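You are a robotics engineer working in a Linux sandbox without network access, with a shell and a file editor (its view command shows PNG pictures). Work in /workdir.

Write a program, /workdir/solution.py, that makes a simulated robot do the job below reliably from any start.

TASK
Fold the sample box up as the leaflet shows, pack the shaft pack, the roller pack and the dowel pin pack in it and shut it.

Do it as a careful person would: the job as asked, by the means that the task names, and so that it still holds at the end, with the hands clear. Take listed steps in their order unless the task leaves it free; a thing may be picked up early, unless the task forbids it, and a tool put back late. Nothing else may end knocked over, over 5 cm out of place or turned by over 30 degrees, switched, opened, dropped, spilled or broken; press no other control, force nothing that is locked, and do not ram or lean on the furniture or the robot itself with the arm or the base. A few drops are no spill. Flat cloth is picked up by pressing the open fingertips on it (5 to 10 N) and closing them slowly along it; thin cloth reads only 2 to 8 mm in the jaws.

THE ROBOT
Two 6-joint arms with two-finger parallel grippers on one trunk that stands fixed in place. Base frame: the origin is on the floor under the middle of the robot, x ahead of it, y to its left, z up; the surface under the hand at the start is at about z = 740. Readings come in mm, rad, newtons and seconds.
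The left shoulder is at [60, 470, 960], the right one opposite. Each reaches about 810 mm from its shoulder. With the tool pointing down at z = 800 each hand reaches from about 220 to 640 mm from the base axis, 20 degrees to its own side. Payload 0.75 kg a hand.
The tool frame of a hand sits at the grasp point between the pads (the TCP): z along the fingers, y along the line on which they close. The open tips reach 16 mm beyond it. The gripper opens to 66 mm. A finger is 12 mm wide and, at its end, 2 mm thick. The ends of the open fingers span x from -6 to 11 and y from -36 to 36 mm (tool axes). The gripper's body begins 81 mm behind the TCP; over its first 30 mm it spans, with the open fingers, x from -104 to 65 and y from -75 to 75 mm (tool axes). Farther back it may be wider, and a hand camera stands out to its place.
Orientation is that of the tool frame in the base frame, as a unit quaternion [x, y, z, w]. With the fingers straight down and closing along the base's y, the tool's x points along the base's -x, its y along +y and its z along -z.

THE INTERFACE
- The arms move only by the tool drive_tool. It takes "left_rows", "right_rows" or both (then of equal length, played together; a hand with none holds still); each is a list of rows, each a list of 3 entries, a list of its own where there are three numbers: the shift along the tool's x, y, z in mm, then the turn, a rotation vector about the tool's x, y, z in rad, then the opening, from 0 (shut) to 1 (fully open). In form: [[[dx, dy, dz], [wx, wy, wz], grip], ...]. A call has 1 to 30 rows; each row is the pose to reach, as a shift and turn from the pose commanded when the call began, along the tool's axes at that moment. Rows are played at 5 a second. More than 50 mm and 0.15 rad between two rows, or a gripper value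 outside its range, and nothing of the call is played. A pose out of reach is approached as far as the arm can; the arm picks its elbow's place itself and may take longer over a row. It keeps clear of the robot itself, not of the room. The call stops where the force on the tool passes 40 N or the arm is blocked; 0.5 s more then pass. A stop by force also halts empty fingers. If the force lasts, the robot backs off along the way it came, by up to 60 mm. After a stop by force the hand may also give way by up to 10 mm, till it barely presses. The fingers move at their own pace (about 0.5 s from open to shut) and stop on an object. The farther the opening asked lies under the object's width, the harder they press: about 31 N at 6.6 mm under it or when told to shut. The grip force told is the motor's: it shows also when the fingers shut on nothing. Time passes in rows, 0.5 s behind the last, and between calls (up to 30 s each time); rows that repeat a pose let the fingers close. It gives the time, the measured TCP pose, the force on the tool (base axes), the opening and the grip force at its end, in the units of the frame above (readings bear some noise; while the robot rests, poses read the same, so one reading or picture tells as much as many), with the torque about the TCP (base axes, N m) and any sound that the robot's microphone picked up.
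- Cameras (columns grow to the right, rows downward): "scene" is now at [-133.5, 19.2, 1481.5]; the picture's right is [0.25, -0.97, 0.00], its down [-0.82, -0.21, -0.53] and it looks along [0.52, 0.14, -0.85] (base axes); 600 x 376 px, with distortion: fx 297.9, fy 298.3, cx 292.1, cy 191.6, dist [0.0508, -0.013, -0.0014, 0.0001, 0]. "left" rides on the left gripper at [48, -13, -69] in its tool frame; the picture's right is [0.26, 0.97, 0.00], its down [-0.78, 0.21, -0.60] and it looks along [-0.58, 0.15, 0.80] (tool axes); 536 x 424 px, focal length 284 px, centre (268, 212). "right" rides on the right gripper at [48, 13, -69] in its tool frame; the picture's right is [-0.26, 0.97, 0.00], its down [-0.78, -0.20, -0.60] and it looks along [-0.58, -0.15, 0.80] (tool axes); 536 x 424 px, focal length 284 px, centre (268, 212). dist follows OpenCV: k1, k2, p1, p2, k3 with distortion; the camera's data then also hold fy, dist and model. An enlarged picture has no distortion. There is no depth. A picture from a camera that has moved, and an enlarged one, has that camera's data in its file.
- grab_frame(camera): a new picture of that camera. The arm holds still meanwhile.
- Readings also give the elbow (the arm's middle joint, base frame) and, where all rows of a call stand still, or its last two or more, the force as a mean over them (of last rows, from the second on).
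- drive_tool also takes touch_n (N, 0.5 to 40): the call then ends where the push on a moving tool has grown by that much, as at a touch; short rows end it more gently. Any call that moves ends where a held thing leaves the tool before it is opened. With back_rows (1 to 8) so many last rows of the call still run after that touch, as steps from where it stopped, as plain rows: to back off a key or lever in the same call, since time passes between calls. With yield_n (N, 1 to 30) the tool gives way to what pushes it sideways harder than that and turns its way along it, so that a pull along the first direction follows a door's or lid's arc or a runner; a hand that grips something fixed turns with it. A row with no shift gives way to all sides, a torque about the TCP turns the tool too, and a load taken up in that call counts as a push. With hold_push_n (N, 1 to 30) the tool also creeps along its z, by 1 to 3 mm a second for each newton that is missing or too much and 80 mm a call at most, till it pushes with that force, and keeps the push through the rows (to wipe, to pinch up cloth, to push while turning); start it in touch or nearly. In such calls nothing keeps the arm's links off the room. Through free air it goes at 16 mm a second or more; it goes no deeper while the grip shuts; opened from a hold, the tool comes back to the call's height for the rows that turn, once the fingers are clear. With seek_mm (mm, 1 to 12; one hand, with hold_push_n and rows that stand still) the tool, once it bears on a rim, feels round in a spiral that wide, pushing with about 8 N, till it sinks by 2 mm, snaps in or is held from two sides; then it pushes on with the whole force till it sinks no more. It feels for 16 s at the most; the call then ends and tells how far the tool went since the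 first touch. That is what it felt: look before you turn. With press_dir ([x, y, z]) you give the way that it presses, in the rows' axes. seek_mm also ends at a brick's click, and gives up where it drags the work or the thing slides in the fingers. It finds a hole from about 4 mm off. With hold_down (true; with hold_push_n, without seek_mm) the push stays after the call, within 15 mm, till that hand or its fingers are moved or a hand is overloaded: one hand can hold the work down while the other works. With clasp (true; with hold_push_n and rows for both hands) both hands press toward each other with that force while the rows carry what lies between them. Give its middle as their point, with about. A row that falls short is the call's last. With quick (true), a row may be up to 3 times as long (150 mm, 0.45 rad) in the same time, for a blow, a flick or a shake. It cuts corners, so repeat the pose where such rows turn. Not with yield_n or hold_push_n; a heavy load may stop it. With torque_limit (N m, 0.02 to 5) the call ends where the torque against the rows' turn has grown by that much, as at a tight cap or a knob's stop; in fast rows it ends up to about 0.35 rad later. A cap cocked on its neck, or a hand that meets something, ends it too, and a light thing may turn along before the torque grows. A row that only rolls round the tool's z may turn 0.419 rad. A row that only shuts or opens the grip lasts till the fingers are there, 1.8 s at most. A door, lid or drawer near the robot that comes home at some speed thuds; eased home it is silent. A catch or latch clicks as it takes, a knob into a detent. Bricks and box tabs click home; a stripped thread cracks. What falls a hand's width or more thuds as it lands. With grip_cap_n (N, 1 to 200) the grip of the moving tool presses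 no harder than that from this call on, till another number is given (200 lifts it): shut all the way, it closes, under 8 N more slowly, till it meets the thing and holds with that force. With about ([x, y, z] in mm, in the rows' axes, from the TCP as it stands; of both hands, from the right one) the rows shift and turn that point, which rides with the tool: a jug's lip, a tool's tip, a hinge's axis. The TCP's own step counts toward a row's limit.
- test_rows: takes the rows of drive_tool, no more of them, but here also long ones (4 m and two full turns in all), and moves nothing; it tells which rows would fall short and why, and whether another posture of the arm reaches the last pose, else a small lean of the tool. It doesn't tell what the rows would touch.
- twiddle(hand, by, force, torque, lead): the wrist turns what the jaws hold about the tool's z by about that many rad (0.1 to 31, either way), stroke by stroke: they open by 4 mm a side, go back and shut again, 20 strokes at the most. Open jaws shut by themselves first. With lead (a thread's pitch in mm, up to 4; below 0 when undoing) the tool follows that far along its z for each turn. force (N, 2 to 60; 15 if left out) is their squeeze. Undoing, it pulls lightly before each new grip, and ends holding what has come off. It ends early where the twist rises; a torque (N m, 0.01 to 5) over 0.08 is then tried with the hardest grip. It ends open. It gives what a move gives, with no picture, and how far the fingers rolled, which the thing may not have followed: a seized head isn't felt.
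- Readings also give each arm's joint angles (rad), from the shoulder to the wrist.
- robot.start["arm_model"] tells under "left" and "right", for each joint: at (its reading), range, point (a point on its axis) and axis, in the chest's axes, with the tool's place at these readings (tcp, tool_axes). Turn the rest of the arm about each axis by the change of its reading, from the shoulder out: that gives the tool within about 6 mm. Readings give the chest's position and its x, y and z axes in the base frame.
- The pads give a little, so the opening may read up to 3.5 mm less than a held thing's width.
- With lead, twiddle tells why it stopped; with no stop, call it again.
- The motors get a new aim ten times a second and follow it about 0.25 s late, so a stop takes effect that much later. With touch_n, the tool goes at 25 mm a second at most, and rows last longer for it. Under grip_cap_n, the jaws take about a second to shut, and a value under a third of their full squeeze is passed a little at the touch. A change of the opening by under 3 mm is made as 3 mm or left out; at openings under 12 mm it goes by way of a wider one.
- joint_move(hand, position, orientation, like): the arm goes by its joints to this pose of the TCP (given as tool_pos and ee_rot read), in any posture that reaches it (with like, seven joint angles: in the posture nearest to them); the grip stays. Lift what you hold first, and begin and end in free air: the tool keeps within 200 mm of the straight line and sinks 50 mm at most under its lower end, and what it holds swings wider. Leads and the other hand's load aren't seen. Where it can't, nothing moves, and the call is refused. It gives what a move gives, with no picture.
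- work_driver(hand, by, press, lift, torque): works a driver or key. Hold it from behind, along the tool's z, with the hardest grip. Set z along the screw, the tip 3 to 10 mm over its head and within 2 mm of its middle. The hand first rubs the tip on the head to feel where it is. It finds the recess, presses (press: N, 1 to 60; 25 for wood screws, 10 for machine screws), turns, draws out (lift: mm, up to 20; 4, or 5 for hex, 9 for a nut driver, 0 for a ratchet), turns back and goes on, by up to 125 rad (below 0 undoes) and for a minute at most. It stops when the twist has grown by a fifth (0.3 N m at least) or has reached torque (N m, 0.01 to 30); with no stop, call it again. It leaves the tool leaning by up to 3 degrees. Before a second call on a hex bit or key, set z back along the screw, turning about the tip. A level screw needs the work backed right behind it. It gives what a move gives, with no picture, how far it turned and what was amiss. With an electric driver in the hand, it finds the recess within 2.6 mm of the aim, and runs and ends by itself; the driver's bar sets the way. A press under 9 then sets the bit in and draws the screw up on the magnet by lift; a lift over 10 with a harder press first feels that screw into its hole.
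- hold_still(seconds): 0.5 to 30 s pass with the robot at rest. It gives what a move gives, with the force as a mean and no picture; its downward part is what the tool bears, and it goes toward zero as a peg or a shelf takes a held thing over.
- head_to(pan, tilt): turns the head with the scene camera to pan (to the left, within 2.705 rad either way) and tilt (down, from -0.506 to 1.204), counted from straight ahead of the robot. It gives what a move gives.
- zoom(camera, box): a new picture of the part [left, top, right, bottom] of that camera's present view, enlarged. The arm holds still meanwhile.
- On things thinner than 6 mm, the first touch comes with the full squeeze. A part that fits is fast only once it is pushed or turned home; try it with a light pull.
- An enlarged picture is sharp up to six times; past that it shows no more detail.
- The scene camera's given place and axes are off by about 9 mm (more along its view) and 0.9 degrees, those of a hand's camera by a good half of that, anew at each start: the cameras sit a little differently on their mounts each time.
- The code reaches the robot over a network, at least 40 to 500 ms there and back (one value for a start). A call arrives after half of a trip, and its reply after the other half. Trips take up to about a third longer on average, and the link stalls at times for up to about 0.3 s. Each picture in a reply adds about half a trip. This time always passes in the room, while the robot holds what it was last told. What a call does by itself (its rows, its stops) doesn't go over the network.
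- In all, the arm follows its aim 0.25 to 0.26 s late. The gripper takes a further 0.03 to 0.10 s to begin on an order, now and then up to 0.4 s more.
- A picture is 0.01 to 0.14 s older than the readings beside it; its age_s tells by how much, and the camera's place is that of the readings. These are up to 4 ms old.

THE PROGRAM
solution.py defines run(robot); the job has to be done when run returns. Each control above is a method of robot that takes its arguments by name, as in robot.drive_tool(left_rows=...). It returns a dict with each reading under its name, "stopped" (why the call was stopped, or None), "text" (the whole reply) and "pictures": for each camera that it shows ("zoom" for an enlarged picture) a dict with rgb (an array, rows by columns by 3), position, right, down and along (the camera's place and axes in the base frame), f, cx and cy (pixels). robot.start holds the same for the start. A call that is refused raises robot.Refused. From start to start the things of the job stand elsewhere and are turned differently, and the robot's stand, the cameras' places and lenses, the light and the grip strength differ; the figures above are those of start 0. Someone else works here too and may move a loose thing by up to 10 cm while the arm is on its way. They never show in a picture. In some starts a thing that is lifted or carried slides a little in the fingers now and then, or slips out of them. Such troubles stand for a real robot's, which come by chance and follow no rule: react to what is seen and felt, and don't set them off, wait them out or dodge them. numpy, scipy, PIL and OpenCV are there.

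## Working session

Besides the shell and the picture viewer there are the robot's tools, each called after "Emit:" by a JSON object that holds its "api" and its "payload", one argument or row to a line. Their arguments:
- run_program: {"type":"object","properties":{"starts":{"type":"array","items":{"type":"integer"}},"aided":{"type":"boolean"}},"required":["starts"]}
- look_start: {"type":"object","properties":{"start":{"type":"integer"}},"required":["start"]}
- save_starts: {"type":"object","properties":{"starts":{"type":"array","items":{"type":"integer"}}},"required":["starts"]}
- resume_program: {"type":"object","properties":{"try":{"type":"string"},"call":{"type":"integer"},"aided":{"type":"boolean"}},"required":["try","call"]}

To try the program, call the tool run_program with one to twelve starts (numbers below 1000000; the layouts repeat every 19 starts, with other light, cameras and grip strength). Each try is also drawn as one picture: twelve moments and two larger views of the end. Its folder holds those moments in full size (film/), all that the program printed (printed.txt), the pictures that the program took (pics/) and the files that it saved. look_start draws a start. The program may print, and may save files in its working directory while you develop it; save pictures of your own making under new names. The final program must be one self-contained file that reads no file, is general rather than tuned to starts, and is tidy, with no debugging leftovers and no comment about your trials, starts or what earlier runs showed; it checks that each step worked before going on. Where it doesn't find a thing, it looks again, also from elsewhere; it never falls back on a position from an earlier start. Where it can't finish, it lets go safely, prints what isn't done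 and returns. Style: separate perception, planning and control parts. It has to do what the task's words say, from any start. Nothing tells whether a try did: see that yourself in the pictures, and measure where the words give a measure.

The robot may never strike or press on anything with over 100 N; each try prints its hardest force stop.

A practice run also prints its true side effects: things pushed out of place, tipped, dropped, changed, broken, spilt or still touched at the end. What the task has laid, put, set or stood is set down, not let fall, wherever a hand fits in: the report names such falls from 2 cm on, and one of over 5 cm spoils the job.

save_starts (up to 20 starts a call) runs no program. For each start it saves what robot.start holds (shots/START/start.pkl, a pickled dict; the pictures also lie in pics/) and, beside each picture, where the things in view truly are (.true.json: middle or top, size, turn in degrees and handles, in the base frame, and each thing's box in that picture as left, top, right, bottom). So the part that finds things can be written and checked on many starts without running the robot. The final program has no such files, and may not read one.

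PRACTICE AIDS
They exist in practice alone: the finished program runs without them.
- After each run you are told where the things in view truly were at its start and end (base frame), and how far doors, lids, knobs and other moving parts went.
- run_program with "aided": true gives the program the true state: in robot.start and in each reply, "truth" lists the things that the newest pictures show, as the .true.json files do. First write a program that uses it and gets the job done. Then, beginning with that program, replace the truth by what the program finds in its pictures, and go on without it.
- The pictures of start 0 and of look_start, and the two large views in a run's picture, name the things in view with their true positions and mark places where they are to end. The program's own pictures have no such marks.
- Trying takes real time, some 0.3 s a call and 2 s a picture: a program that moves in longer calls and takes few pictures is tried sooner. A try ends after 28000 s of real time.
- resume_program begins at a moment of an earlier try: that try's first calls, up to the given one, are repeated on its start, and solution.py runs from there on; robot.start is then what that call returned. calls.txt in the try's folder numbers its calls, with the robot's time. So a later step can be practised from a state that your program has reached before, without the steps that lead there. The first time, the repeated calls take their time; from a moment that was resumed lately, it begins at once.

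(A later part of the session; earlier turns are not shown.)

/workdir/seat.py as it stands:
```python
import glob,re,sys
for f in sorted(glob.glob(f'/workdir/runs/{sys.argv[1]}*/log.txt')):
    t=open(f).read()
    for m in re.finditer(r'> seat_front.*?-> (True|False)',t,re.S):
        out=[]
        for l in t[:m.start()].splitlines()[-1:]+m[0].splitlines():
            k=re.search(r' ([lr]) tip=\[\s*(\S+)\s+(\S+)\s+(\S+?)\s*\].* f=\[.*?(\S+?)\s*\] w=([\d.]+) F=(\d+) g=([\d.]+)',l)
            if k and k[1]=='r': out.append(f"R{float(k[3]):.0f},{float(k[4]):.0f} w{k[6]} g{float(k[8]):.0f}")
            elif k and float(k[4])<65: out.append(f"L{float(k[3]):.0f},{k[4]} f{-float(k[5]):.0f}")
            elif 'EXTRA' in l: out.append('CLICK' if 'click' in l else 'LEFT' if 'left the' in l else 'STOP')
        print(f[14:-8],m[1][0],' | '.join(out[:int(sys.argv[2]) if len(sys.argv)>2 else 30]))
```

Emit:
{"api": "run_program", "payload": {
  "starts": [28,32,43,54],
  "aided": true
}}

```text
start 28: the program ran to its end; ended at 976 s after 576 calls; force stops 2, the hardest at 40 N; side effects: none; picture: runs/064_start28/film.png
truly, at the start (base frame, mm): sample box middle [449.0, 279.0, 741.0], turned 33.0 degrees; shaft pack middle [280.0, -40.0, 752.0], turned 128.0 degrees; sample box inside top [449.0, 280.0, 743.0], turned 33.0 degrees; roller pack middle [406.0, -105.0, 754.0], turned 97.0 degrees; dowel pin pack middle [515.0, -56.0, 750.0], turned -139.0 degrees; sample box left side middle [346.0, 211.0, 741.0], turned to 0.0 degrees (shut 90.0, open 0.0); sample box left back ear middle [288.0, 301.0, 741.0], turned to 0.0 degrees (shut 90.0, open 0.0); sample box back wall middle [390.0, 369.0, 741.0], turned to -0.0 degrees (shut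 90.0, open 0.0); sample box left front ear middle [405.0, 121.0, 741.0], turned to -0.0 degrees (shut 90.0, open 0.0); sample box front wall middle [509.0, 188.0, 741.0], turned to -0.0 degrees (shut 90.0, open 0.0); sample box left lid wing middle [238.0, 397.0, 741.0], turned to 0.0 degrees (shut 90.0, open 0.0); sample box lid middle [334.0, 455.0, 741.0], turned to 0.0 degrees (shut 90.0, open 0.0); sample box wall top middle [525.0, 163.0, 741.0], turned to -0.0 degrees (shut 90.0, open 0.0); sample box right side middle [553.0, 346.0, 741.0], turned to 0.0 degrees (shut 90.0, open 0.0); sample box right back ear middle [494.0, 436.0, 741.0], turned to 0.0 degrees (shut 90.0, open 0.0); sample box inner wall middle [541.0, 138.0, 741.0], turned to -0.0 degrees (shut 90.0, open 0.0)
truly, at the end (base frame, mm): sample box middle [388.0, -68.0, 741.0], turned -2.0 degrees
truly, parts that move: sample box left side turns from 90 (shut) to 0 (open) degrees: 0 at the start, 0 to 153.1 on the way, 89.5 at the end; sample box left back ear turns from 90 (shut) to 0 (open) degrees: 0 at the start, -53.7 to 159.8 on the way, 90 at the end; sample box back wall turns from 90 (shut) to 0 (open) degrees: -0 at the start, -0.1 to 90.5 on the way, 87.6 at the end; sample box left front ear turns from 90 (shut) to 0 (open) degrees: -0 at the start, -53.7 to 162.8 on the way, 89.6 at the end; sample box front wall turns from 90 (shut) to 0 (open) degrees: -0 at the start, -0.1 to 90.6 on the way, 89.7 at the end; sample box left lid wing turns from 90 (shut) to 0 (open) degrees: 0 at the start, 0 to 168.4 on the way, 94.8 at the end; sample box lid turns from 90 (shut) to 0 (open) degrees: 0 at the start, -2 to 92.1 on the way, 92.1 at the end; sample box wall top turns from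 90 (shut) to 0 (open) degrees: -0 at the start, -0.3 to 79.7 on the way, 75.1 at the end

start 32: the program ran to its end; ended at 808 s after 554 calls; force stops 3, the hardest at 46 N; side effects: none; picture: runs/064_start32/film.png
truly, at the start (base frame, mm): sample box middle [348.0, 208.0, 741.0], turned -8.0 degrees; shaft pack middle [524.0, -1.0, 752.0], turned 161.0 degrees; sample box inside top [348.0, 210.0, 743.0], turned -8.0 degrees; roller pack middle [302.0, -178.0, 754.0], turned -113.0 degrees; dowel pin pack middle [271.0, -68.0, 750.0], turned -140.0 degrees; sample box right back ear middle [485.0, 298.0, 741.0], turned to 0.0 degrees (shut 90.0, open 0.0); sample box back wall middle [363.0, 315.0, 741.0], turned to -0.0 degrees (shut 90.0, open 0.0); sample box right side middle [470.0, 192.0, 741.0], turned to 0.0 degrees (shut 90.0, open 0.0); sample box right lid wing middle [488.0, 406.0, 741.0], turned to 0.0 degrees (shut 90.0, open 0.0); sample box lid middle [376.0, 417.0, 741.0], turned to 0.0 degrees (shut 90.0, open 0.0); sample box inner wall middle [326.0, 42.0, 741.0], turned to -0.0 degrees (shut 90.0, open 0.0); sample box wall top middle [330.0, 71.0, 741.0], turned to -0.0 degrees (shut 90.0, open 0.0); sample box left back ear middle [241.0, 331.0, 741.0], turned to 0.0 degrees (shut 90.0, open 0.0); sample box right front ear middle [456.0, 85.0, 741.0], turned to -0.0 degrees (shut 90.0, open 0.0); sample box front wall middle [334.0, 101.0, 741.0], turned to -0.0 degrees (shut 90.0, open 0.0); leaflet middle [673.0, 358.0, 873.0], turned -85.0 degrees
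truly, at the end (base frame, mm): sample box middle [401.0, -87.0, 741.0], turned -2.0 degrees; shaft pack middle [404.0, -41.0, 755.0], turned 177.0 degrees
truly, parts that move: sample box right back ear turns from 90 (shut) to 0 (open) degrees: 0 at the start, -71.7 to 162 on the way, 90 at the end; sample box back wall turns from 90 (shut) to 0 (open) degrees: -0 at the start, -0.1 to 90.5 on the way, 90.3 at the end; sample box right side turns from 90 (shut) to 0 (open) degrees: 0 at the start, 0 to 159.9 on the way, 89.5 at the end; sample box right lid wing turns from 90 (shut) to 0 (open) degrees: 0 at the start, 0 to 172 on the way, 95.7 at the end; sample box lid turns from 90 (shut) to 0 (open) degrees: 0 at the start, -1.9 to 92.2 on the way, 92.2 at the end; sample box inner wall turns from 90 (shut) to 0 (open) degrees: -0 at the start, -0 to 154.9 on the way, 100.3 at the end; sample box wall top turns from 90 (shut) to 0 (open) degrees: -0 at the start, -0.3 to 80 on the way, 78.8 at the end; sample box left back ear turns from 90 (shut) to 0 (open) degrees: 0 at the start, -66.3 to 162 on the way, 90 at the end

start 43: the program ran to its end; ended at 915 s after 599 calls; force stops 2, the hardest at 40 N; side effects: none; picture: runs/064_start43/film.png
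truly, at the start (base frame, mm): sample box middle [344.0, 237.0, 741.0], turned 10.0 degrees; shaft pack middle [411.0, -79.0, 752.0], turned -54.0 degrees; sample box inside top [343.0, 239.0, 743.0], turned 10.0 degrees; roller pack middle [259.0, -85.0, 754.0], turned -133.0 degrees; dowel pin pack middle [251.0, -273.0, 750.0], turned -162.0 degrees; leaflet middle [606.0, 296.0, 873.0], turned -83.0 degrees; sample box right side middle [465.0, 258.0, 741.0], turned to 0.0 degrees (shut 90.0, open 0.0); sample box right back ear middle [447.0, 364.0, 741.0], turned to 0.0 degrees (shut 90.0, open 0.0); sample box back wall middle [325.0, 344.0, 741.0], turned to -0.0 degrees (shut 90.0, open 0.0); sample box right front ear middle [483.0, 152.0, 741.0], turned to -0.0 degrees (shut 90.0, open 0.0); sample box front wall middle [362.0, 130.0, 741.0], turned to -0.0 degrees (shut 90.0, open 0.0); sample box wall top middle [367.0, 101.0, 741.0], turned to -0.0 degrees (shut 90.0, open 0.0); sample box right lid wing middle [418.0, 467.0, 741.0], turned to 0.0 degrees (shut 90.0, open 0.0); sample box inner wall middle [372.0, 72.0, 741.0], turned to -0.0 degrees (shut 90.0, open 0.0); sample box lid middle [308.0, 445.0, 741.0], turned to 0.0 degrees (shut 90.0, open 0.0); sample box left side middle [222.0, 216.0, 741.0], turned to 0.0 degrees (shut 90.0, open 0.0)
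truly, at the end (base frame, mm): sample box middle [441.0, -104.0, 741.0], turned 10.0 degrees; dowel pin pack middle [473.0, -114.0, 753.0], turned -79.0 degrees
truly, parts that move: sample box right side turns from 90 (shut) to 0 (open) degrees: 0 at the start, 0 to 160.4 on the way, 89.5 at the end; sample box right back ear turns from 90 (shut) to 0 (open) degrees: 0 at the start, -70.8 to 160.7 on the way, 90.4 at the end; sample box back wall turns from 90 (shut) to 0 (open) degrees: -0 at the start, -0.9 to 90.5 on the way, 89.9 at the end; sample box right front ear turns from 90 (shut) to 0 (open) degrees: -0 at the start, -74.6 to 159.7 on the way, 89.6 at the end; sample box front wall turns from 90 (shut) to 0 (open) degrees: -0 at the start, -0.1 to 90.5 on the way, 89.7 at the end; sample box wall top turns from 90 (shut) to 0 (open) degrees: -0 at the start, -0.3 to 79.6 on the way, 75.5 at the end; sample box right lid wing turns from 90 (shut) to 0 (open) degrees: 0 at the start, 0 to 168.2 on the way, 89.1 at the end; sample box inner wall turns from 90 (shut) to 0 (open) degrees: -0 at the start, -0 to 154.8 on the way, 103.5 at the end

start 54: the program ran to its end; ended at 963 s after 635 calls; force stops 2, the hardest at 44 N; side effects: none; picture: runs/064_start54/film.png
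truly, at the start (base frame, mm): sample box middle [407.0, 305.0, 741.0], turned -22.0 degrees; shaft pack middle [502.0, -29.0, 752.0], turned 148.0 degrees; sample box inside top [408.0, 306.0, 743.0], turned -22.0 degrees; roller pack middle [329.0, -159.0, 754.0], turned 69.0 degrees; dowel pin pack middle [286.0, -16.0, 750.0], turned -122.0 degrees; sample box left side middle [293.0, 351.0, 741.0], turned to 0.0 degrees (shut 90.0, open 0.0); sample box left back ear middle [334.0, 451.0, 741.0], turned to 0.0 degrees (shut 90.0, open 0.0); sample box back wall middle [448.0, 405.0, 741.0], turned to -0.0 degrees (shut 90.0, open 0.0); sample box left front ear middle [253.0, 252.0, 741.0], turned to -0.0 degrees (shut 90.0, open 0.0); sample box front wall middle [366.0, 204.0, 741.0], turned to -0.0 degrees (shut 90.0, open 0.0); sample box left lid wing middle [384.0, 546.0, 741.0], turned to 0.0 degrees (shut 90.0, open 0.0); sample box lid middle [487.0, 500.0, 741.0], turned to 0.0 degrees (shut 90.0, open 0.0); sample box wall top middle [355.0, 177.0, 741.0], turned to -0.0 degrees (shut 90.0, open 0.0); sample box right side middle [521.0, 258.0, 741.0], turned to 0.0 degrees (shut 90.0, open 0.0); sample box right back ear middle [562.0, 358.0, 741.0], turned to 0.0 degrees (shut 90.0, open 0.0); sample box inner wall middle [344.0, 150.0, 741.0], turned to -0.0 degrees (shut 90.0, open 0.0)
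truly, at the end (base frame, mm): sample box middle [396.0, -72.0, 741.0], turned 5.0 degrees; roller pack middle [362.0, -89.0, 757.0], turned 95.0 degrees
truly, parts that move: sample box left side turns from 90 (shut) to 0 (open) degrees: 0 at the start, 0 to 156 on the way, 89.5 at the end; sample box left back ear turns from 90 (shut) to 0 (open) degrees: 0 at the start, -62.2 to 161.9 on the way, 90 at the end; sample box back wall turns from 90 (shut) to 0 (open) degrees: -0 at the start, -0.5 to 90.5 on the way, 87.6 at the end; sample box left front ear turns from 90 (shut) to 0 (open) degrees: -0 at the start, -61.8 to 160.9 on the way, 89.6 at the end; sample box front wall turns from 90 (shut) to 0 (open) degrees: -0 at the start, -0.1 to 90.5 on the way, 89.6 at the end; sample box left lid wing turns from 90 (shut) to 0 (open) degrees: 0 at the start, 0 to 168.9 on the way, 94.6 at the end; sample box lid turns from 90 (shut) to 0 (open) degrees: 0 at the start, -2 to 92.7 on the way, 92.7 at the end; sample box wall top turns from 90 (shut) to 0 (open) degrees: -0 at the start, -0.2 to 79.8 on the way, 78.6 at the end
```

```bash
cd /workdir && ./sm 64; python3 seat.py 064 44 | sed -E 's/ \| /|/g; s/[RL]-[0-9]+,//g' | cut -c1-400
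```

```text
## start28: drag:5 l.sideR:2 take_pack:6 lower_pack:6 
 EXTRA 226 ['stopped in row 20 (left hand): force at 40 N 
 EXTRA 228 ['stopped in row 3 (left hand): force at 40 N 
 EXTRA 341 [('heard', 'click, click')]
 NOT THERE shaft pack
 EXTRA 566 ['stopped in row 19 (right hand): the held thing left the tool
END 975.5 [388.0, -68.0, 741.0] -2.0 0 
== checkpoint shut call 576 t=975.5
## start32: drag:2 l.sideR:2 take_pack:6 lower_pack:6 
 NOT THERE shaft pack
 NOT THERE shaft pack
 EXTRA 206 ['stopped in row 20 (left hand): force at 40 N 
 EXTRA 208 ['stopped in row 3 (left hand): force at 40 N 
 EXTRA 326 [('heard', 'click, click')]
 EXTRA 413 ['stopped in row 2 (left hand): force at 46 N 
END 807.7 [401.0, -87.0, 741.0] -2.0 0 
== checkpoint shut call 554 t=807.7
## start43: carry:2 drag:5 l.sideR:2 take_pack:6 l.wingR:2 p.sideR:2 lower_pack:6 
 EXTRA 142 ['stopped in row 14 (left hand): force at 40 N 
 EXTRA 197 ['stopped in row 20 (left hand): force at 40 N 
 EXTRA 331 ['stopped in row 24 (right hand): the held thing left the tool
 EXTRA 333 ['stopped in row 4 (right hand): the held thing left the tool
 EXTRA 334 ['stopped in row 4 (right hand): the held thing left the tool
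 EXTRA 348 [('heard', 'click, click')]
END 915.0 [441.0, -104.0, 741.0] 10.0 0 
== checkpoint shut call 599 t=915.0
## start54: carry:2 drag:4 l.sideR:2 take_pack:6 lower_pack:6 l.sideL:2 
 EXTRA 194 ['stopped in row 26 (left hand): force at 44 N 
 EXTRA 196 ['stopped in row 3 (left hand): force at 40 N 
 EXTRA 397 [('heard', 'click, click')]
 EXTRA 626 ['stopped in row 20 (right hand): the held thing left the tool
END 963.3 [396.0, -72.0, 741.0] 5.0 0 
== checkpoint shut call 635 t=963.3
064_start28 T 24 w8.8 g18|24 w8.4 g17|61.4 f8|61.2 f14|24 w8.4 g17|61.2 f21|24 w8.4 g17|60.9 f17|24 w13.6 g1|61. f8|25 w8.8 g6|60.9 f18|25 w8.8 g6|CLICK|59. f22
064_start32 T 26 w8.8 g19|26 w8.2 g18|61.2 f8|60.9 f16|26 w8.5 g17|60.8 f22|26 w8.5 g17|61. f20|24 w13.6 g0|61.1 f9|25 w8.8 g6|60.3 f19|25 w8.8 g6|59.8 f24|25 w9.2 g6|CLICK|58.6 f28
064_start43 T 18 w8.4 g15|17 w8.4 g15|61.9 f6|61.5 f14|15 w9.0 g5|CLICK|60.1 f21
064_start54 T 25 w8.4 g18|25 w8.4 g18|59.2 f5|59.2 f14|25 w8.4 g18|59. f22|25 w8.4 g18|59.2 f18|24 w13.5 g0|59.1 f8|23 w8.4 g14|58.9 f19|23 w8.6 g14|58.7 f24|23 w8.6 g14|58.8 f18|24 w13.0 g1|59.1 f8|24 w8.9 g12|58.6 f23|23 w8.9 g13|24 w8.4 g21|59.3 f5|59.2 f15|23 w8.4 g22|59. f22|23 w8.4 g21|59.1 f19|22 w13.5 g0|59.2 f9|22 w8.4 g14|59.2 f20|22 w8.4 g15|59.1 f23|22 w8.4 g14|59.2 f17|22 w12.7 g0|59.
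```

```bash
cd /workdir && cat src/hands.py
```

```text
FREE = np.zeros(3)
# Seating the front wall: the push on its top (N), then the opening of the hand that pinches it (mm).
SEATING = ((16, 0), (22, 0), (26, 0), (29, 0), (19, 13), (9, 0), (20, 0), (24, 0), (28, 0), (33, 0), (18, 13), (9, 0), (23, 0), (27, 0), (33, 0))


def slack(path):
    """The same poses with no push."""
    return [Step(step.pose, force=FREE) for step in path]


class Hands:
    """What the hands can do. Each skill also tells the world what it expects to have changed."""

    def __init__(self, world, control, room):
        self.world, self.control, self.room, self.held = world, control, room, None

    def rise(self, hand, height=105):
        """Lifts the fingertips straight up to this height over the table, if they are lower."""
        C = self.control
        low = TABLE + height - apply(C.goal(hand), (0, 0, TIP))[2]
        if low > 5:
            C.go(hand, Step(force=FREE), raised(C.goal(hand), min(10, low)), raised(C.goal(hand), low), step=45)

    def travel(self, hand, T):
        self.rise(hand)
        self.control.jump(hand, T)

    def rest(self, hand):
        self.travel(hand, pose(aim(0, 0), (260, -560 * SIDE[hand], 1000)))

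    def stand_back(self, hand, u, v, tilt=10, height=180):
        """Stands back toward the hand's own end of the box, with the camera on a place of it."""
        box = self.world.box()
        self.travel(hand, self.room.view(hand, apply(box, (u, v, 0)), box[:3, :3] @ aim(90 * SIDE[hand], tilt), height))
        if self.control.arms[hand].step.width < OPEN:
            self.control.go(hand, Step(width=OPEN))

    def withdraw(self):
        """Gets both hands clear from wherever they are. A pack in the hand is set down first."""
        C = self.control
        if C.carrying and C.arms["right"].width > 12:
            for _ in range(14):
                if C.miss("right")[2] < 9:
                    C.go("right", Step(raised(C.goal("right"), -8), force=FREE), step=8, hold=1)
            self.release_pack(C.arms["right"].width + 12)
        C.carrying = False
        for hand in HANDS + HANDS:
            T, shut = C.tool(hand), C.arms[hand].width < 5
            if apply(T, (0, 0, TIP))[2] < TABLE + 140:
                with contextlib.suppress(Stopped):
                    C.go(hand, Step(T, force=FREE), Step(width=None if shut else OPEN), Step(), Step(), raised(backed(T, 30), 10), step=15, grip_cap_n=200)
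                    self.rise(hand, 160)
        self.let_go()
        for hand in HANDS:
            self.rest(hand)
            C.go(hand, Step(width=OPEN), grip_cap_n=200)

    def approach(self, hand, T, width, within, hover=12):
        """Comes down to just over a pose and lines up there."""
        self.travel(hand, raised(T, 85))
        self.control.go(hand, Step(raised(T, 60), width), raised(T, hover), step=25)
        self.control.settle(hand, within, level=True)

    def press(self, force, width, **places):
        """Sets the fingertips of each hand on the card and presses."""
        C = self.control
        for hand, T in places.items():
            self.travel(hand, raised(T, 95))
        C.play({h: [Step(raised(T, 70), width), raised(T, 15)] for h, T in places.items()})
        C.play({h: [T, Step(force=-force * UP, at=(0, 0, TIP))] for h, T in places.items()}, step=6, hold=1)

    def hold(self, name):
        """Holds the blank down at one of the HOLDS, till let_go."""
        hand, T = HOLDS[name]
        self.press(16, 2, **{hand: self.world.box() @ T})
        self.control.touch(hand)
        self.held = name
        self.world.nudge(2, 0.5)
        if name == "back wall":
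            self.world.expect(back=(0, 0.05), lid=(0, 0.05), base=(self.world.angle("base") + self.world.angle("back"), 4))

    def let_go(self):
        if self.held == "back wall":
            self.rise("left", 180)
            self.world.expect(base=(0, 0.05), back=(self.world.angle("base"), 6), lid=(0, 2))
        if self.held:
            hand, self.held = HOLDS[self.held][0], None
            self.stand_back(hand, 0, -120 if hand == "right" else 40)

    def drag(self, goal):
        """Slides the blank toward a new pose under lightly pressing fingers, as far as they follow it in one go."""
        C, start, force = self.control, self.world.box(), 5.0
        mm, angle = gap(start, goal)
        share = min(1.0, 140 / (mm + 1), 0.45 / (angle + 0.01))
        end = blend(start, goal, share * 1.12)
        grips = self.room.drag_grips(start, end)
        if len(grips) == 1:
            end = pose(start[:3, :3], end[:3, 3])
        self.press(force, OPEN, **{h: start @ G for h, G in grips.items()})
        paths = {}
        for hand, G in grips.items():
            poses = [blend(start, end, t) @ G for t in np.linspace(0, 1, 5)]
            paths[hand] = [Step(b, force=force * (0.25 * unit(b[:3, 3] - a[:3, 3] + 1e-6) - UP)) for a, b in zip(poses, poses[1:])]
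        self.world.place(blend(start, end, 0.88), 5 + 0.1 * mm * share, 3 * (3 - len(grips)))
        C.play(paths, step=10, spin=0.04, hold=1)
        for hand in grips:
            C.settle(hand, within=3, tries=2, level=True)
        eased = {h: pose(C.goal(h)[:3, :3], np.append(C.tool(h)[:2, 3], C.goal(h)[2, 3])) for h in grips}
        C.play({h: [Step(T, force=-force * UP), Step(force=FREE), raised(T, 10), raised(T, 102)] for h, T in eased.items()})

    def carry(self, goal):
        """The right hand takes the tray lightly by its front wall and slides it to a new pose."""
        C, start = self.control, self.world.box()
        self.approach("right", start @ FRONT_GRIP, 40, 2.0, hover=40)
        C.go("right", start @ FRONT_GRIP, Step(width=6), hold=2, step=20)
        grip = inv(start) @ C.tool("right")
        C.go("right", *[blend(start, goal, t) @ FRONT_GRIP for t in np.linspace(0, 1, 5)[1:]], step=15, spin=0.06, hold=1)
        C.settle("right", 3.0, tries=2, level=True)
        self.world.place(C.tool("right") @ inv(grip), 4, 2)
        C.go("right", Step(width=40), Step(), raised(C.goal("right"), 90))

    def lift_edge(self, panel, squeeze, depth):
        """Prises a flat panel's edge off the table: one fingertip stands by the crease, the other squeezes the edge and rises."""
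        C, hand, fork = self.control, worker(panel), Fork(self.world.box(), panel, *LIFTS[panel])

        def anchored():
            return np.append(apply(inv(fork.frame) @ C.tool(hand), fork.finger(-1, C.arms[hand].width))[:2], CARD / 2)

        T = fork.pose(-1, lift_anchor(fork), -1)
        self.approach(hand, T, OPEN, 1.0)
        C.go(hand, T, Step(force=-15 * UP, at=fork.finger(-1)), step=5, hold=1)
        C.touch(hand, fork.finger(-1)[1])
        fork = Fork(self.world.box(), panel, *LIFTS[panel])
        C.go(hand, Step(fork.pose(-1, anchored(), -1), force=-LIFT_PRESS * UP),
             lift_step(fork, anchored(), -1, min(fork.length - anchored()[0], OPEN)), hold=3, grip_cap_n=squeeze)
        fork.frame = fork.frame @ shift(np.clip(anchored()[0] + C.arms[hand].width - fork.length, -6, 6), 0, 0)
        C.go(hand, *lift_path(fork, anchored(), depth), spin=0.09)
        T = C.goal(hand)
        C.go(hand, Step(width=min(C.arms[hand].width + 4, OPEN), force=FREE), raised(T, 3))
        C.go(hand, Step(width=OPEN), backed(T, 25), raised(backed(T, 25), 80), grip_cap_n=200)
        self.world.nudge(3, 2)
        self.world.expect(**{panel: (10, 9)})

    def push_over(self, panel, peak):
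        """Bends a lifted panel far past upright, since the card springs about half the way back."""
        C, W, fork = self.control, self.world, Fork(self.world.box(), panel, *PUSHES[panel])
        path = push_over_path(fork, W.angle(panel), peak)
        self.approach("left", path[0].pose, OPEN, 1.5, hover=25)
        C.go("left", path[0], step=20)
        try:
            C.go("left", *path[1:], step=8, hold=1)
            C.settle("left", 2.0, tries=2)
            if peak > 165 and C.miss("left")[2] < 4:
                C.go("left", Step(force=-6 * UP), hold=1)
        except Strained:
            if gap(C.tool("left"), path[-1].pose)[0] > 25:
                raise
        back = slack(push_over_path(fork, 85, peak)[-2:0:-1])
        C.go("left", *back, raised(back[-1].pose, 70), step=15)
        W.nudge()
        W.expect(**{panel: (rest_after(peak), 5)}, **{ear: (-25, 10) for ear in EARS if PANELS[ear].parent == panel})

    def fold_ear(self, ear):
        C, W, hand, side = self.control, self.world, worker(ear), PANELS[ear].parent
        turn_in, sweep, pinch = ear_paths(W.box(), ear, W.angle(side))
        if W.angle(ear) < 30:
            self.travel(hand, raised(turn_in[0].pose, 95))
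            C.go(hand, Step(raised(turn_in[0].pose, 60), OPEN), turn_in[0], step=25)
            C.go(hand, *turn_in[1:], step=8)
            C.go(hand, *slack(turn_in[-2:2:-1]), raised(turn_in[3].pose, 70), step=25)
        else:
            self.travel(hand, raised(sweep[0].pose, 75))
        C.go(hand, Step(raised(sweep[0].pose, 45), sweep[0].width), sweep[0], step=25)
        C.go(hand, *sweep[1:], step=8)
        C.settle(hand, 2.0, tries=2)
        C.go(hand, *pinch[3:], hold=1)
        C.go(hand, *pinch[::-1], raised(pinch[0].pose, 75), step=15)
        W.nudge()
        W.expect(**{ear: (86, 8), side: (W.angle(side), 3)})

    def wedge(self, hand, path, step):
        """Slides the lower finger in under a lifted edge and along the path."""
        self.approach(hand, path[0].pose, OPEN, 2.0, hover=15)
        self.control.go(hand, path[0], step=20)
        self.control.settle(hand, 1.0)
        self.control.go(hand, *path[1:], step=step)

    def curl_front(self):
        fork = Fork(self.world.box(), "front", 0, 0)
        path = curl_path(fork)
        self.wedge("right", path, 8)
        self.control.go("right", *slack(path[-2:-4:-1]), shift(fork.direction(65 * X_AXIS)) @ path[-3].pose, step=15)
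        self.world.nudge()
        self.world.expect(front=(22, 9), top=(2, 4), inner=(self.world.angle("inner"), 5))

    def fold_knee(self):
        C, fork = self.control, Fork(self.world.box(), "front", 0, 0)
        path = knee_path(fork, self.world.angle("front") + 3)
        self.approach("right", shift(fork.direction(15 * X_AXIS)) @ path[0].pose, path[0].width, 3.0, hover=0)
        C.go("right", *path, step=8)
        C.go("right", Step(force=-7 * UP), hold=1)
        C.go("right", *slack(path[-2:-5:-1]), shift(fork.direction(50 * X_AXIS)) @ path[-4].pose, step=15)
        self.world.nudge()
        self.world.expect(front=(10, 6), top=(6, 8), inner=(80, 12))

    def roll_front(self):
        """Stands the front wall up, rolls the inner wall down behind it and has the left hand seat it."""
        C, W, fork = self.control, self.world, Fork(self.world.box(), "front", ROLL_AT, 0)
        path, heard = roll_path(fork, W.angle("front")), C.clicks
        self.approach("right", shift(fork.direction((50, 0, 25))) @ path[0].pose, OPEN, 3.0, hover=0)
        C.go("right", path[0])
        C.settle("right", 1.0)
        C.go("right", *path[1:], step=8, spin=0.06)
        C.go("right", *[Step(fork.pose(1, (0.5, 0, z), 0, w), w, FREE) for w, z in ((14, 20), (9.5, 17), (5, 14), (5, 12))], hold=2)
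        W.expect(front=(52, 8), top=(30, 12), inner=(82, 12))
        if C.arms["right"].width < 14 and self.seat_front(heard + 2):
            C.go("right", Step(width=OPEN), hold=3, grip_cap_n=200)
            self.rise("right")
            W.expect(**{crease: (angle, 1) for crease, angle in LOCKED.items()})
        else:
            C.go("right", *[Step(step.pose, step.width, FREE) for step in path[-1:-7:-1]], raised(path[-6].pose, 50), step=15, grip_cap_n=200)
        W.nudge(3, 1.5)

    def seat_front(self, clicks):
        """The left hand presses the wall's top down while the right one pinches so lightly that the tabs stand over their slots.

        Tells whether the count of clicks was reached."""
        C, box = self.control, self.world.box()
        self.let_go()
        for offset in (-4.6, -3.0, -5.6):
            if C.clicks < clicks:
                T = seat_pose(box, apply(inv(box) @ C.tool("right"), (0, 0, TIP))[1] + offset)
                away = shift(box[:3, :3] @ (0, 92, 14)) @ T
                C.go("right", Step(width=0), hold=1, grip_cap_n=14)
                self.travel("left", raised(away, 50))
                C.go("left", Step(raised(away, 30), 0), away, raised(T, 13))
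                C.settle("left", 1.0, level=True)
                C.go("left", T, Step(force=-6 * UP), step=4, hold=1)
                self.work_tabs_in(T, 0.18 * box[:3, 1] - UP, clicks)
                C.go("left", Step(force=FREE), backed(raised(C.goal("left"), 10 + T[2, 3] - C.goal("left")[2, 3]), 14), raised(away, 12))
        self.stand_back("left", 0, 40)
        return C.clicks >= clicks

    def work_tabs_in(self, T, push, clicks):
        """Varies push and pinch till the tabs click, or the left hand slips from its pose. A hard pinch isn't pushed against."""
        C, pinch = self.control, raised(self.control.tool("right"), -3)
        for force, width in SEATING:
            if C.clicks < clicks and gap(C.tool("left"), T)[0] < 12 and (force < 25 or C.arms["right"].squeeze < 10):
                with contextlib.suppress(Strained):
                    C.go("left", Step(C.tool("left"), force=force * push), hold=1, wary=True)
                if C.clicks < clicks:
                    C.go("right", Step(pinch, width), hold=3, grip_cap_n=4)

    def press_down(self, place, hover, force):
        """Presses straight down with the shut right hand, at a pose in the box frame."""
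        T = self.world.box() @ place
        self.approach("right", T, 0, 1.0, hover)
        self.control.go("right", T, Step(force=-force * UP, at=(0, 0, TIP)), step=4, hold=1)
        self.rise("right")
        self.control.go("right", Step(width=OPEN))
        self.world.nudge()

    def raise_back(self):
        fork = Fork(self.world.box(), "back", 0, 0)
        path = back_path(fork)
        self.wedge("left", path, 12)
        out = shift(fork.direction(75 * X_AXIS)) @ path[3].pose
        self.control.go("left", *slack(path[-2:2:-1]), out, raised(out, 130), step=20)
        self.world.nudge(4, 2)
        self.world.expect(back=(20, 10), lid=(0, 3), flap=(self.world.angle("flap"), 8))

    def take_pack(self, T, drawn_in, width, height):
        """From just over a pack: grips it, slides it to where the arm can lift it and lifts it. Tells whether it is in the hand."""
        C, opening = self.control, self.control.arms["right"].step.width
        C.go("right", T, step=12, hold=1)
        if C.miss("right")[2] < 9:
            C.go("right", Step(width=0), hold=5, grip_cap_n=20)
            C.carrying = -6 < C.arms["right"].width - width < 12
        if C.carrying:
            C.go("right", raised(drawn_in, 2), raised(drawn_in, min(height, 15)), raised(drawn_in, height), step=10, hold=1)
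        else:
            self.release_pack(opening)
        return C.carrying

    def carry_pack(self, T, height):
        """Carries the pack at this height to over its place."""
        C = self.control
        C.go("right", *self.room.way_round("right", C.goal("right"), raised(T, height)), step=22, spin=0.09)
        C.settle("right", 1.0, level=True)

    def lower_pack(self, T, height):
        """Lowers the pack from this height till it lies. Where it meets something on the way, lifts it again and tells so."""
        C = self.control
        for level in (42, 10):
            if height > level + 10:
                C.go("right", raised(T, level), step=15, trimmed=level > 10)
                if C.miss("right")[2] > 10:
                    C.go("right", raised(T, height), step=10)
                    return False
        C.settle("right", 1.0, level=True)
        C.go("right", raised(T, -1), step=6, hold=1)
        return True

    def release_pack(self, opening):
        C = self.control
        C.carrying = False
        C.go("right", Step(width=opening), Step(), Step(), raised(C.goal("right"), 100), grip_cap_n=200)

    def shove(self, hand, start, end):
        if hand == "left":
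            self.rest("right")
        self.approach(hand, start, 0, 3.0, hover=30)
        self.control.go(hand, start, end, blend(end, start, 0.2), step=12)
        self.rest(hand)
        self.control.go(hand, Step(width=OPEN))

    def swing_lid(self):
        """The left hand stands the back wall up, leans the lid over the box and stays there."""
        C, section = self.control, Section(self.world.box(), BEHIND)
        path = swing_path(section)
        start = shift(section.box[:3, 1] * 15) @ path[0].pose
        self.travel("left", raised(start, 130))
        C.go("left", Step(raised(start, 40), 0), path[0], step=25)
        C.go("left", *path[1:], step=14)
        C.go("left", *lean_path(section, 2), spin=0.06, hold=1)
        self.world.nudge(3, 1)
        self.world.expect(back=(89, 3), lid=(55, 6))

    def tuck_flap(self):
        """The right hand brings the lid down with its flap inside the front wall, as far as it goes easily."""
        C, section = self.control, Section(self.world.box(), BEFORE)
        path = tuck_path(section)
        self.travel("right", raised(path[0].pose, 55))
        C.go("right", Step(raised(path[0].pose, 20), OPEN), path[0])
        C.settle("right", 1.0)
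        C.go("right", *path[1:], step=6, spin=0.06)
        C.go("right", section.step(1, lid_touch(9), 12, 52), section.step(1, lid_touch(9), 10, OPEN), hold=1)
        C.go("right", section.step(1, lid_touch(5), 12, OPEN), step=4, hold=1)
        self.world.expect(back=(89, 3), lid=(75, 12), flap=(88, 8))
        if C.miss("right")[2] < 11:
            C.go("right", section.step(1, lid_touch(0), 14, OPEN, (0, -2)), step=4, hold=1)
            C.go("right", Step(force=-8 * UP), hold=1)
            self.world.expect(lid=(91, 3), flap=(88, 3))

    def leave_lid(self):
        C = self.control
        T = backed(C.goal("left"), 60)
        C.go("left", Step(force=FREE), T, raised(T, 80))
        self.rise("right", 150)
```

```bash
cd /workdir && cat src/job.py
```

```text
class Job:
    """The steps of the leaflet, each checked in a picture and repeated where it didn't work."""

    # Camera poses that show the arms' errors: turn from the arm's own direction, tilt, roll and stretch.
    SURVEY = ((0, 0, 0, 520), (-35, 15, 0, 400), (0, 25, -40, 500), (20, -15, -70, 440), (40, 20, 0, 380), (0, 10, 40, 520), (-8, 22, 85, 420))
    # Where the working hand looks to see a panel: u, v and tilt.
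    VIEWS = {"sideR": (90, 20, 10), "sideL": (-90, 20, 10), "earBR": (60, 40, 10), "earBL": (-60, 40, 10), "earFR": (60, -90, 10),
             "earFL": (-60, -90, 10), "inner": (0, -120, 10), "front": (0, -100, 10), "flap": (0, 230, 0), "wingR": (70, 150, 0), "wingL": (-70, 150, 0)}
    FLAT, TRAY = ["sideR", "sideL", "back ears", "front ears", "front"], ["back", "wingR", "wingL", "flap", "packs", "lid"]
    TRIES = 5

    def __init__(self, robot):
        self.robot, self.world = robot, World()
        self.control, self.room = Control(robot, self.world), Room(self.world)
        self.eyes, self.hands = Eyes(robot, self.world, self.control), Hands(self.world, self.control, self.room)
        self.unsurveyed = {hand: list(self.SURVEY) for hand in HANDS}
        self.shapes, self.stowed = [], {}

    def steps(self):
        return {"find the things": self.look_round, "put the packs aside": self.park_packs, "raise the sides": self.raise_sides,
                "fold the ears in": self.fold_ears, "lock the front wall": self.fold_front, "raise the back wall": self.raise_back,
                "fold the wings and the flap": self.fold_lid, "pack the box": self.pack, "shut the lid": self.shut}

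    def look(self, name, **doubts):
        """Fits the box in a picture; where it isn't as expected, finds it with the scene camera first."""
        if not self.eyes.see_box(name, **doubts):
            if not self.eyes.find_box(self.shapes):
                raise Stopped("the box isn't in sight")
            self.eyes.see_box(name, **doubts)

    def inspect(self, panel, **doubts):
        self.hands.stand_back(worker(panel), *self.VIEWS[panel])
        self.look(worker(panel), **doubts)

    def seek_box(self, anywhere):
        """Looks for the box with the head straight ahead, then turned to either side."""
        for pan in (0.0, 0.35, -0.35):
            self.control.call(self.robot.head_to, pan=pan, tilt=1.0)
            if self.eyes.find_box(self.shapes, anywhere or pan != 0):
                return
        raise Stopped("the box isn't in sight")

    def seek_packs(self, names):
        """Looks for packs all over the table: with the scene camera, then with each hand's."""
        missing = self.eyes.see_packs(names)
        for hand in HANDS[::-1]:
            if missing:
                for T in self.room.lookouts(hand):
                    if missing:
                        self.hands.travel(hand, T)
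                        cam = self.eyes.picture(hand)
                        missing = [name for name in missing if not self.eyes.note_pack(cam, name)]
                self.hands.rest(hand)
        if missing:
            raise Stopped(f"the {missing[0]} isn't in sight")

    def look_round(self):
        for hand in HANDS:
            self.hands.rest(hand)
        self.seek_box(anywhere=True)
        self.eyes.see_room()
        for hand in HANDS:
            self.survey(hand)
        self.eyes.see_room()
        self.seek_packs(list(PACKS))

    def survey(self, hand):
        """Looks at the blank from all the postures that can be had, to learn where the hand truly is."""
        for view in list(self.unsurveyed[hand]):
            T = self.room.survey_view(hand, *view)
            if self.room.slack(hand, T) >= 0:
                self.hands.travel(hand, T)
                self.look(hand)
                self.unsurveyed[hand].remove(view)
        self.hands.rest(hand)

    def look_at_pack(self, name):
        """Looks at a pack from close by, till it is well in view; where it isn't there, all over the table."""
        for lengthwise in (1, 1, 0, 0, 1):
            aimed = self.world.packs[name]
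            self.hands.travel("right", self.room.pack_view(aimed, lengthwise))
            pack = self.eyes.note_pack(self.eyes.picture("right"), name)
            if pack and pack.seen > 0.5 and gap(pack.pose, aimed.pose)[0] < 30:
                return
            if not pack:
                self.hands.rest("right")
                self.seek_packs([name])
        raise Stopped(f"the {name} isn't in sight")

    def move_pack(self, name, goal, height):
        """Takes a pack from where it was seen last to the goal, or shoves it to where it can be taken, and looks where it has got to."""
        hands, pack, way = self.hands, self.world.packs[name], self.room.transfer(name, goal, height > 10)
        if way is None:
            if self.room_round(name) > -20:
                raise Stopped(f"the {name} lies badly in the box")
            hand, start, end = self.room.shove(name)
            hands.shove(hand, start, end)
            pack.pose = shift(0.7 * (end - start)[:3, 3]) @ pack.pose
        else:
            take, drawn_in, put, opening = way
            hands.approach("right", take, opening, 1.5, hover=38)
            if self.eyes.still_there(name) and hands.take_pack(take, drawn_in, pack.size[1], height):
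                hands.carry_pack(put, height)
                if (height < WALL or self.eyes.see_box("scene")) and hands.lower_pack(put, height):
                    pack.pose = goal
                else:
                    hands.carry_pack(drawn_in, height)
                    hands.lower_pack(drawn_in, height)
                hands.release_pack(pack.size[1] + 8)
        self.look_at_pack(name)

    def park_packs(self):
        seen = None
        for _ in range(16):
            move = self.room.next_to_park()
            if move is None:
                return
            if move[0] == seen:
                self.move_pack(*move, 48)
            else:
                seen = move[0]
                self.look_at_pack(seen)
        raise Stopped("the packs are still in the way")

    def bring(self, stage):
        """Moves the box, if need be, to where the hands can do this stage."""
        W, flat = self.world, stage in self.FLAT
        if self.room.ease(W.box(), [stage]) >= -2:
            return
        stages = self.FLAT if flat else self.TRAY
        goal, stages = self.room.stand(stages[stages.index(stage):])
        for _ in range(7):
            if self.room.ease(W.box(), stages) >= min(0, self.room.ease(goal, stages) - 6):
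                return
            self.hands.let_go()
            if flat:
                self.hands.drag(goal)
            else:
                self.hands.carry(goal)
            self.hands.stand_back("right", 0, -120)
            self.look("scene")
            self.look("right")
        if self.room.ease(W.box(), [stage]) < -12:
            raise Stopped("the box can't be brought within reach")

    def hold(self, name, panel):
        """Has the other hand hold the blank down for work on this panel."""
        if self.hands.held != name:
            self.hands.let_go()
            self.hands.hold(name)
            self.inspect(panel)

    def lift(self, panel, enough=11):
        """Gets an edge off the table. Too hard a squeeze slides the blank and too light a one slips, so the grip is varied."""
        W, squeeze = self.world, 12 if panel.endswith("R") else 14
        depths = (4.4, 4.4, 5.6, 2.9, 4.4, 2.9) if panel == "sideR" else (2.9, 2.9, 4.4, 2.9, 4.4, 2.9)
        for more, depth in zip((0, -1, 0, -2, 1, 2), depths):
            if W.angle(panel) - W.sigma(panel) < enough:
                if self.hands.held == "base front":
                    self.hands.let_go()
                self.hands.lift_edge(panel, squeeze + more, depth)
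                self.inspect(panel)
        if W.angle(panel) - W.sigma(panel) < enough:
            raise Stopped("an edge doesn't come off the table")

    def bend(self, panel, hold, rest, least):
        """Bends a panel up till it stays at the rest angle, or at the least one."""
        W, peak, self.shapes = self.world, peak_for(rest), [{panel: angle} for angle in range(0, 121, 15)]
        for _ in range(4):
            if W.angle(panel) >= least:
                return
            self.bring(panel)
            if hold == "back wall":
                self.hold(hold, panel)
            self.lift(panel)
            self.hold(hold, panel)
            self.hands.push_over(panel, peak)
            self.inspect(panel)
            if W.angle(panel) > 0.6 * rest:
                peak = min(peak + peak_for(rest) - peak_for(W.angle(panel)), 174)
        if W.angle(panel) < least - 4:
            raise Stopped("a panel doesn't stay folded")

    def raise_sides(self):
        self.bring("sideR")
        for hand, other in (HANDS, HANDS[::-1]):
            if len(self.unsurveyed[hand]) > 1:
                self.hands.rest(other)
                self.survey(hand)
        for side, rest, least in (("sideR", 94, 82), ("sideL", 100, 86)):
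            self.bend(side, "base front", rest, least)

    def fold_ears(self):
        for ear in ("earBL", "earBR", "earFL", "earFR"):
            self.shapes = [{ear: angle} for angle in range(-40, 101, 20)]
            for enough in (72, 72, 60):
                if self.world.angle(ear) < enough:
                    self.bring("back ears" if "B" in ear else "front ears")
                    self.hold("base front" if "B" in ear else "base back", ear)
                    self.hands.fold_ear(ear)
                    self.inspect(ear, ear=ear)
            if self.world.angle(ear) < 60:
                raise Stopped("an ear doesn't stay folded")

    def fold_front(self):
        W, hands, self.shapes = self.world, self.hands, FRONTS
        for _ in range(9):
            if W.angle("front") > 82 and W.angle("top") + W.angle("inner") > 150:
                return W.expect(**{crease: (angle, 0.05) for crease, angle in LOCKED.items()})
            self.bring("front")
            self.hold("base back", "front")
            if W.angle("top") + W.angle("inner") > 45:
                hands.roll_front()
            elif W.angle("front") > 14:
                hands.fold_knee()
            else:
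                W.expect(top=(0, 0.05))
                self.lift("inner", 4)
                hands.curl_front()
            hands.stand_back("right", *self.VIEWS["front"])
            self.look("scene", shapes=FRONTS if self.control.clicks else FRONTS[:-1])
            self.look("right")
        raise Stopped("the tabs don't click into their slots")

    def raise_back(self):
        self.shapes = LIDS
        for _ in range(3):
            self.bring("back")
            self.hold("tray", "flap")
            self.lift("flap")
            self.hands.raise_back()
            self.hands.stand_back("left", 0, 200, 10, 260)
            self.look("left")
            self.look("scene")
            if self.world.angle("back") > 9:
                return
        raise Stopped("the back wall doesn't come up")

    def fold_lid(self):
        for panel, rest, least in (("wingR", 96, 87), ("wingL", 96, 87), ("flap", 65, 55)):
            self.bend(panel, "back wall", rest, least)
        self.hands.let_go()
        self.hands.rest("left")

    def room_round(self, name):
        """How far a pack lies from the nearest wall of the tray; negative where it isn't inside."""
        u, v, _ = apply(inv(self.world.box()), self.world.packs[name].corners()).T
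        return min(93.5 - np.abs(u).max(), v.min() + 70, 76 - v.max())

    def stow(self, name):
        """Lays a pack in its berth. The wings pass close by the shaft's ends, so that is measured against the walls."""
        W = self.world
        for wanted in (8, 8, 6, 4, 3, None):
            self.hands.stand_back("right", 0, -20)
            self.look("right")
            inside = self.room_round(name) > -4
            if inside and name == "shaft pack":
                self.eyes.note_pack(self.eyes.picture("right"), name)
            if self.room_round(name) >= (wanted or 0):
                self.stowed[name] = inv(W.box()) @ W.packs[name].pose
                return
            if wanted:
                if not inside:
                    self.bring("packs")
                    self.bring("lid")
                    self.look_at_pack(name)
                for other, T in self.stowed.items():
                    W.packs[other].pose = W.box() @ T
                self.move_pack(name, berth(W.box(), name), 5 if inside else 76)
        raise Stopped(f"the {name} doesn't get into the box")

    def pack(self):
        self.shapes = LIDS
        for name in PACKS:
            if name not in self.stowed:
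                self.stow(name)
        self.hands.press_down(TOP_PRESS, hover=10, force=28)

    def shut(self):
        W, hands = self.world, self.hands
        for _ in range(4):
            if W.angle("back") + W.angle("lid") > 175:
                return
            self.bring("lid")
            hands.stand_back("right", 0, -60)
            self.look("right")
            if W.angle("back") + W.angle("lid") > 163:
                hands.press_down(LID_PRESS, hover=48, force=6)
            else:
                hands.swing_lid()
                self.look("scene")
                hands.tuck_flap()
                hands.leave_lid()
            for hand in HANDS:
                hands.rest(hand)
            self.look("scene", shapes=LIDS)
        raise Stopped("the lid doesn't stay shut")

    def attempt(self, step):
        """Does a step. After a mishap the hands get clear, look at everything again and take the step up from there."""
        for count in range(self.TRIES):
            try:
                if count:
                    self.start_over()
                return step()
            except (Stopped, self.robot.Refused, np.linalg.LinAlgError) as trouble:
                if count == self.TRIES - 1:
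                    raise Stopped(str(trouble)) from None
                print(f"Trying again, since {trouble}.")

    def start_over(self):
        self.hands.withdraw()
        if self.world.packs:
            self.seek_box(anywhere=False)
            self.eyes.see_packs(list(PACKS))
```

```bash
cd /workdir && cat seat.py; python3 seat.py 064 100 | grep start54 | sed -E 's/ \| /|/g' | cut -c1-1800
```

```text
import glob,re,sys
for f in sorted(glob.glob(f'/workdir/runs/{sys.argv[1]}*/log.txt')):
    t=open(f).read()
    for m in re.finditer(r'> seat_front.*?-> (True|False)',t,re.S):
        out=[]
        for l in t[:m.start()].splitlines()[-1:]+m[0].splitlines():
            k=re.search(r' ([lr]) tip=\[\s*(\S+)\s+(\S+)\s+(\S+?)\s*\].* f=\[.*?(\S+?)\s*\] w=([\d.]+) F=(\d+) g=([\d.]+)',l)
            if k and k[1]=='r': out.append(f"R{float(k[3]):.0f},{float(k[4]):.0f} w{k[6]} g{float(k[8]):.0f}")
            elif k and float(k[4])<65: out.append(f"L{float(k[3]):.0f},{k[4]} f{-float(k[5]):.0f}")
            elif 'EXTRA' in l: out.append('CLICK' if 'click' in l else 'LEFT' if 'left the' in l else 'STOP')
        print(f[14:-8],m[1][0],' | '.join(out[:int(sys.argv[2]) if len(sys.argv)>2 else 30]))
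064_start54 T R-77,25 w8.4 g18|R-77,25 w8.4 g18|L-80,59.2 f5|L-79,59.2 f14|R-77,25 w8.4 g18|L-79,59. f22|R-77,25 w8.4 g18|L-77,59.2 f18|R-78,24 w13.5 g0|L-76,59.1 f8|R-79,23 w8.4 g14|L-76,58.9 f19|R-79,23 w8.6 g14|L-75,58.7 f24|R-79,23 w8.6 g14|L-75,58.8 f18|R-79,24 w13.0 g1|L-74,59.1 f8|R-79,24 w8.9 g12|L-74,58.6 f23|R-79,23 w8.9 g13|R-80,24 w8.4 g21|L-81,59.3 f5|L-80,59.2 f15|R-80,23 w8.4 g22|L-80,59. f22|R-80,23 w8.4 g21|L-80,59.1 f19|R-81,22 w13.5 g0|L-80,59.2 f9|R-81,22 w8.4 g14|L-80,59.2 f20|R-81,22 w8.4 g15|L-80,59.1 f23|R-81,22 w8.4 g14|L-80,59.2 f17|R-81,22 w12.7 g0|L-79,59.4 f9|R-81,22 w8.4 g13|L-78,59.1 f22|R-81,22 w8.6 g12|R-81,22 w8.6 g13|L-85,59.5 f6|L-85,59.4 f15|R-82,22 w8.4 g13|L-84,59.1 f22|R-82,22 w8.6 g14|L-83,59.1 f18|R-82,20 w12.7 g1|L-82,59.2 f9|R-81,20 w8.6 g11|L-82,58.9 f20|R-81,20 w8.9 g11|L-82,58.5 f24|R-81,20 w8.9 g12|L-81,58.2 f17|R-82,20 w13.0 g0|L-82,58.4 f8|R-82,20 w9.2 g4|L-81,58.2 f22|R-81,20 w9.2 g4|CLICK|L-80,57. f27
```

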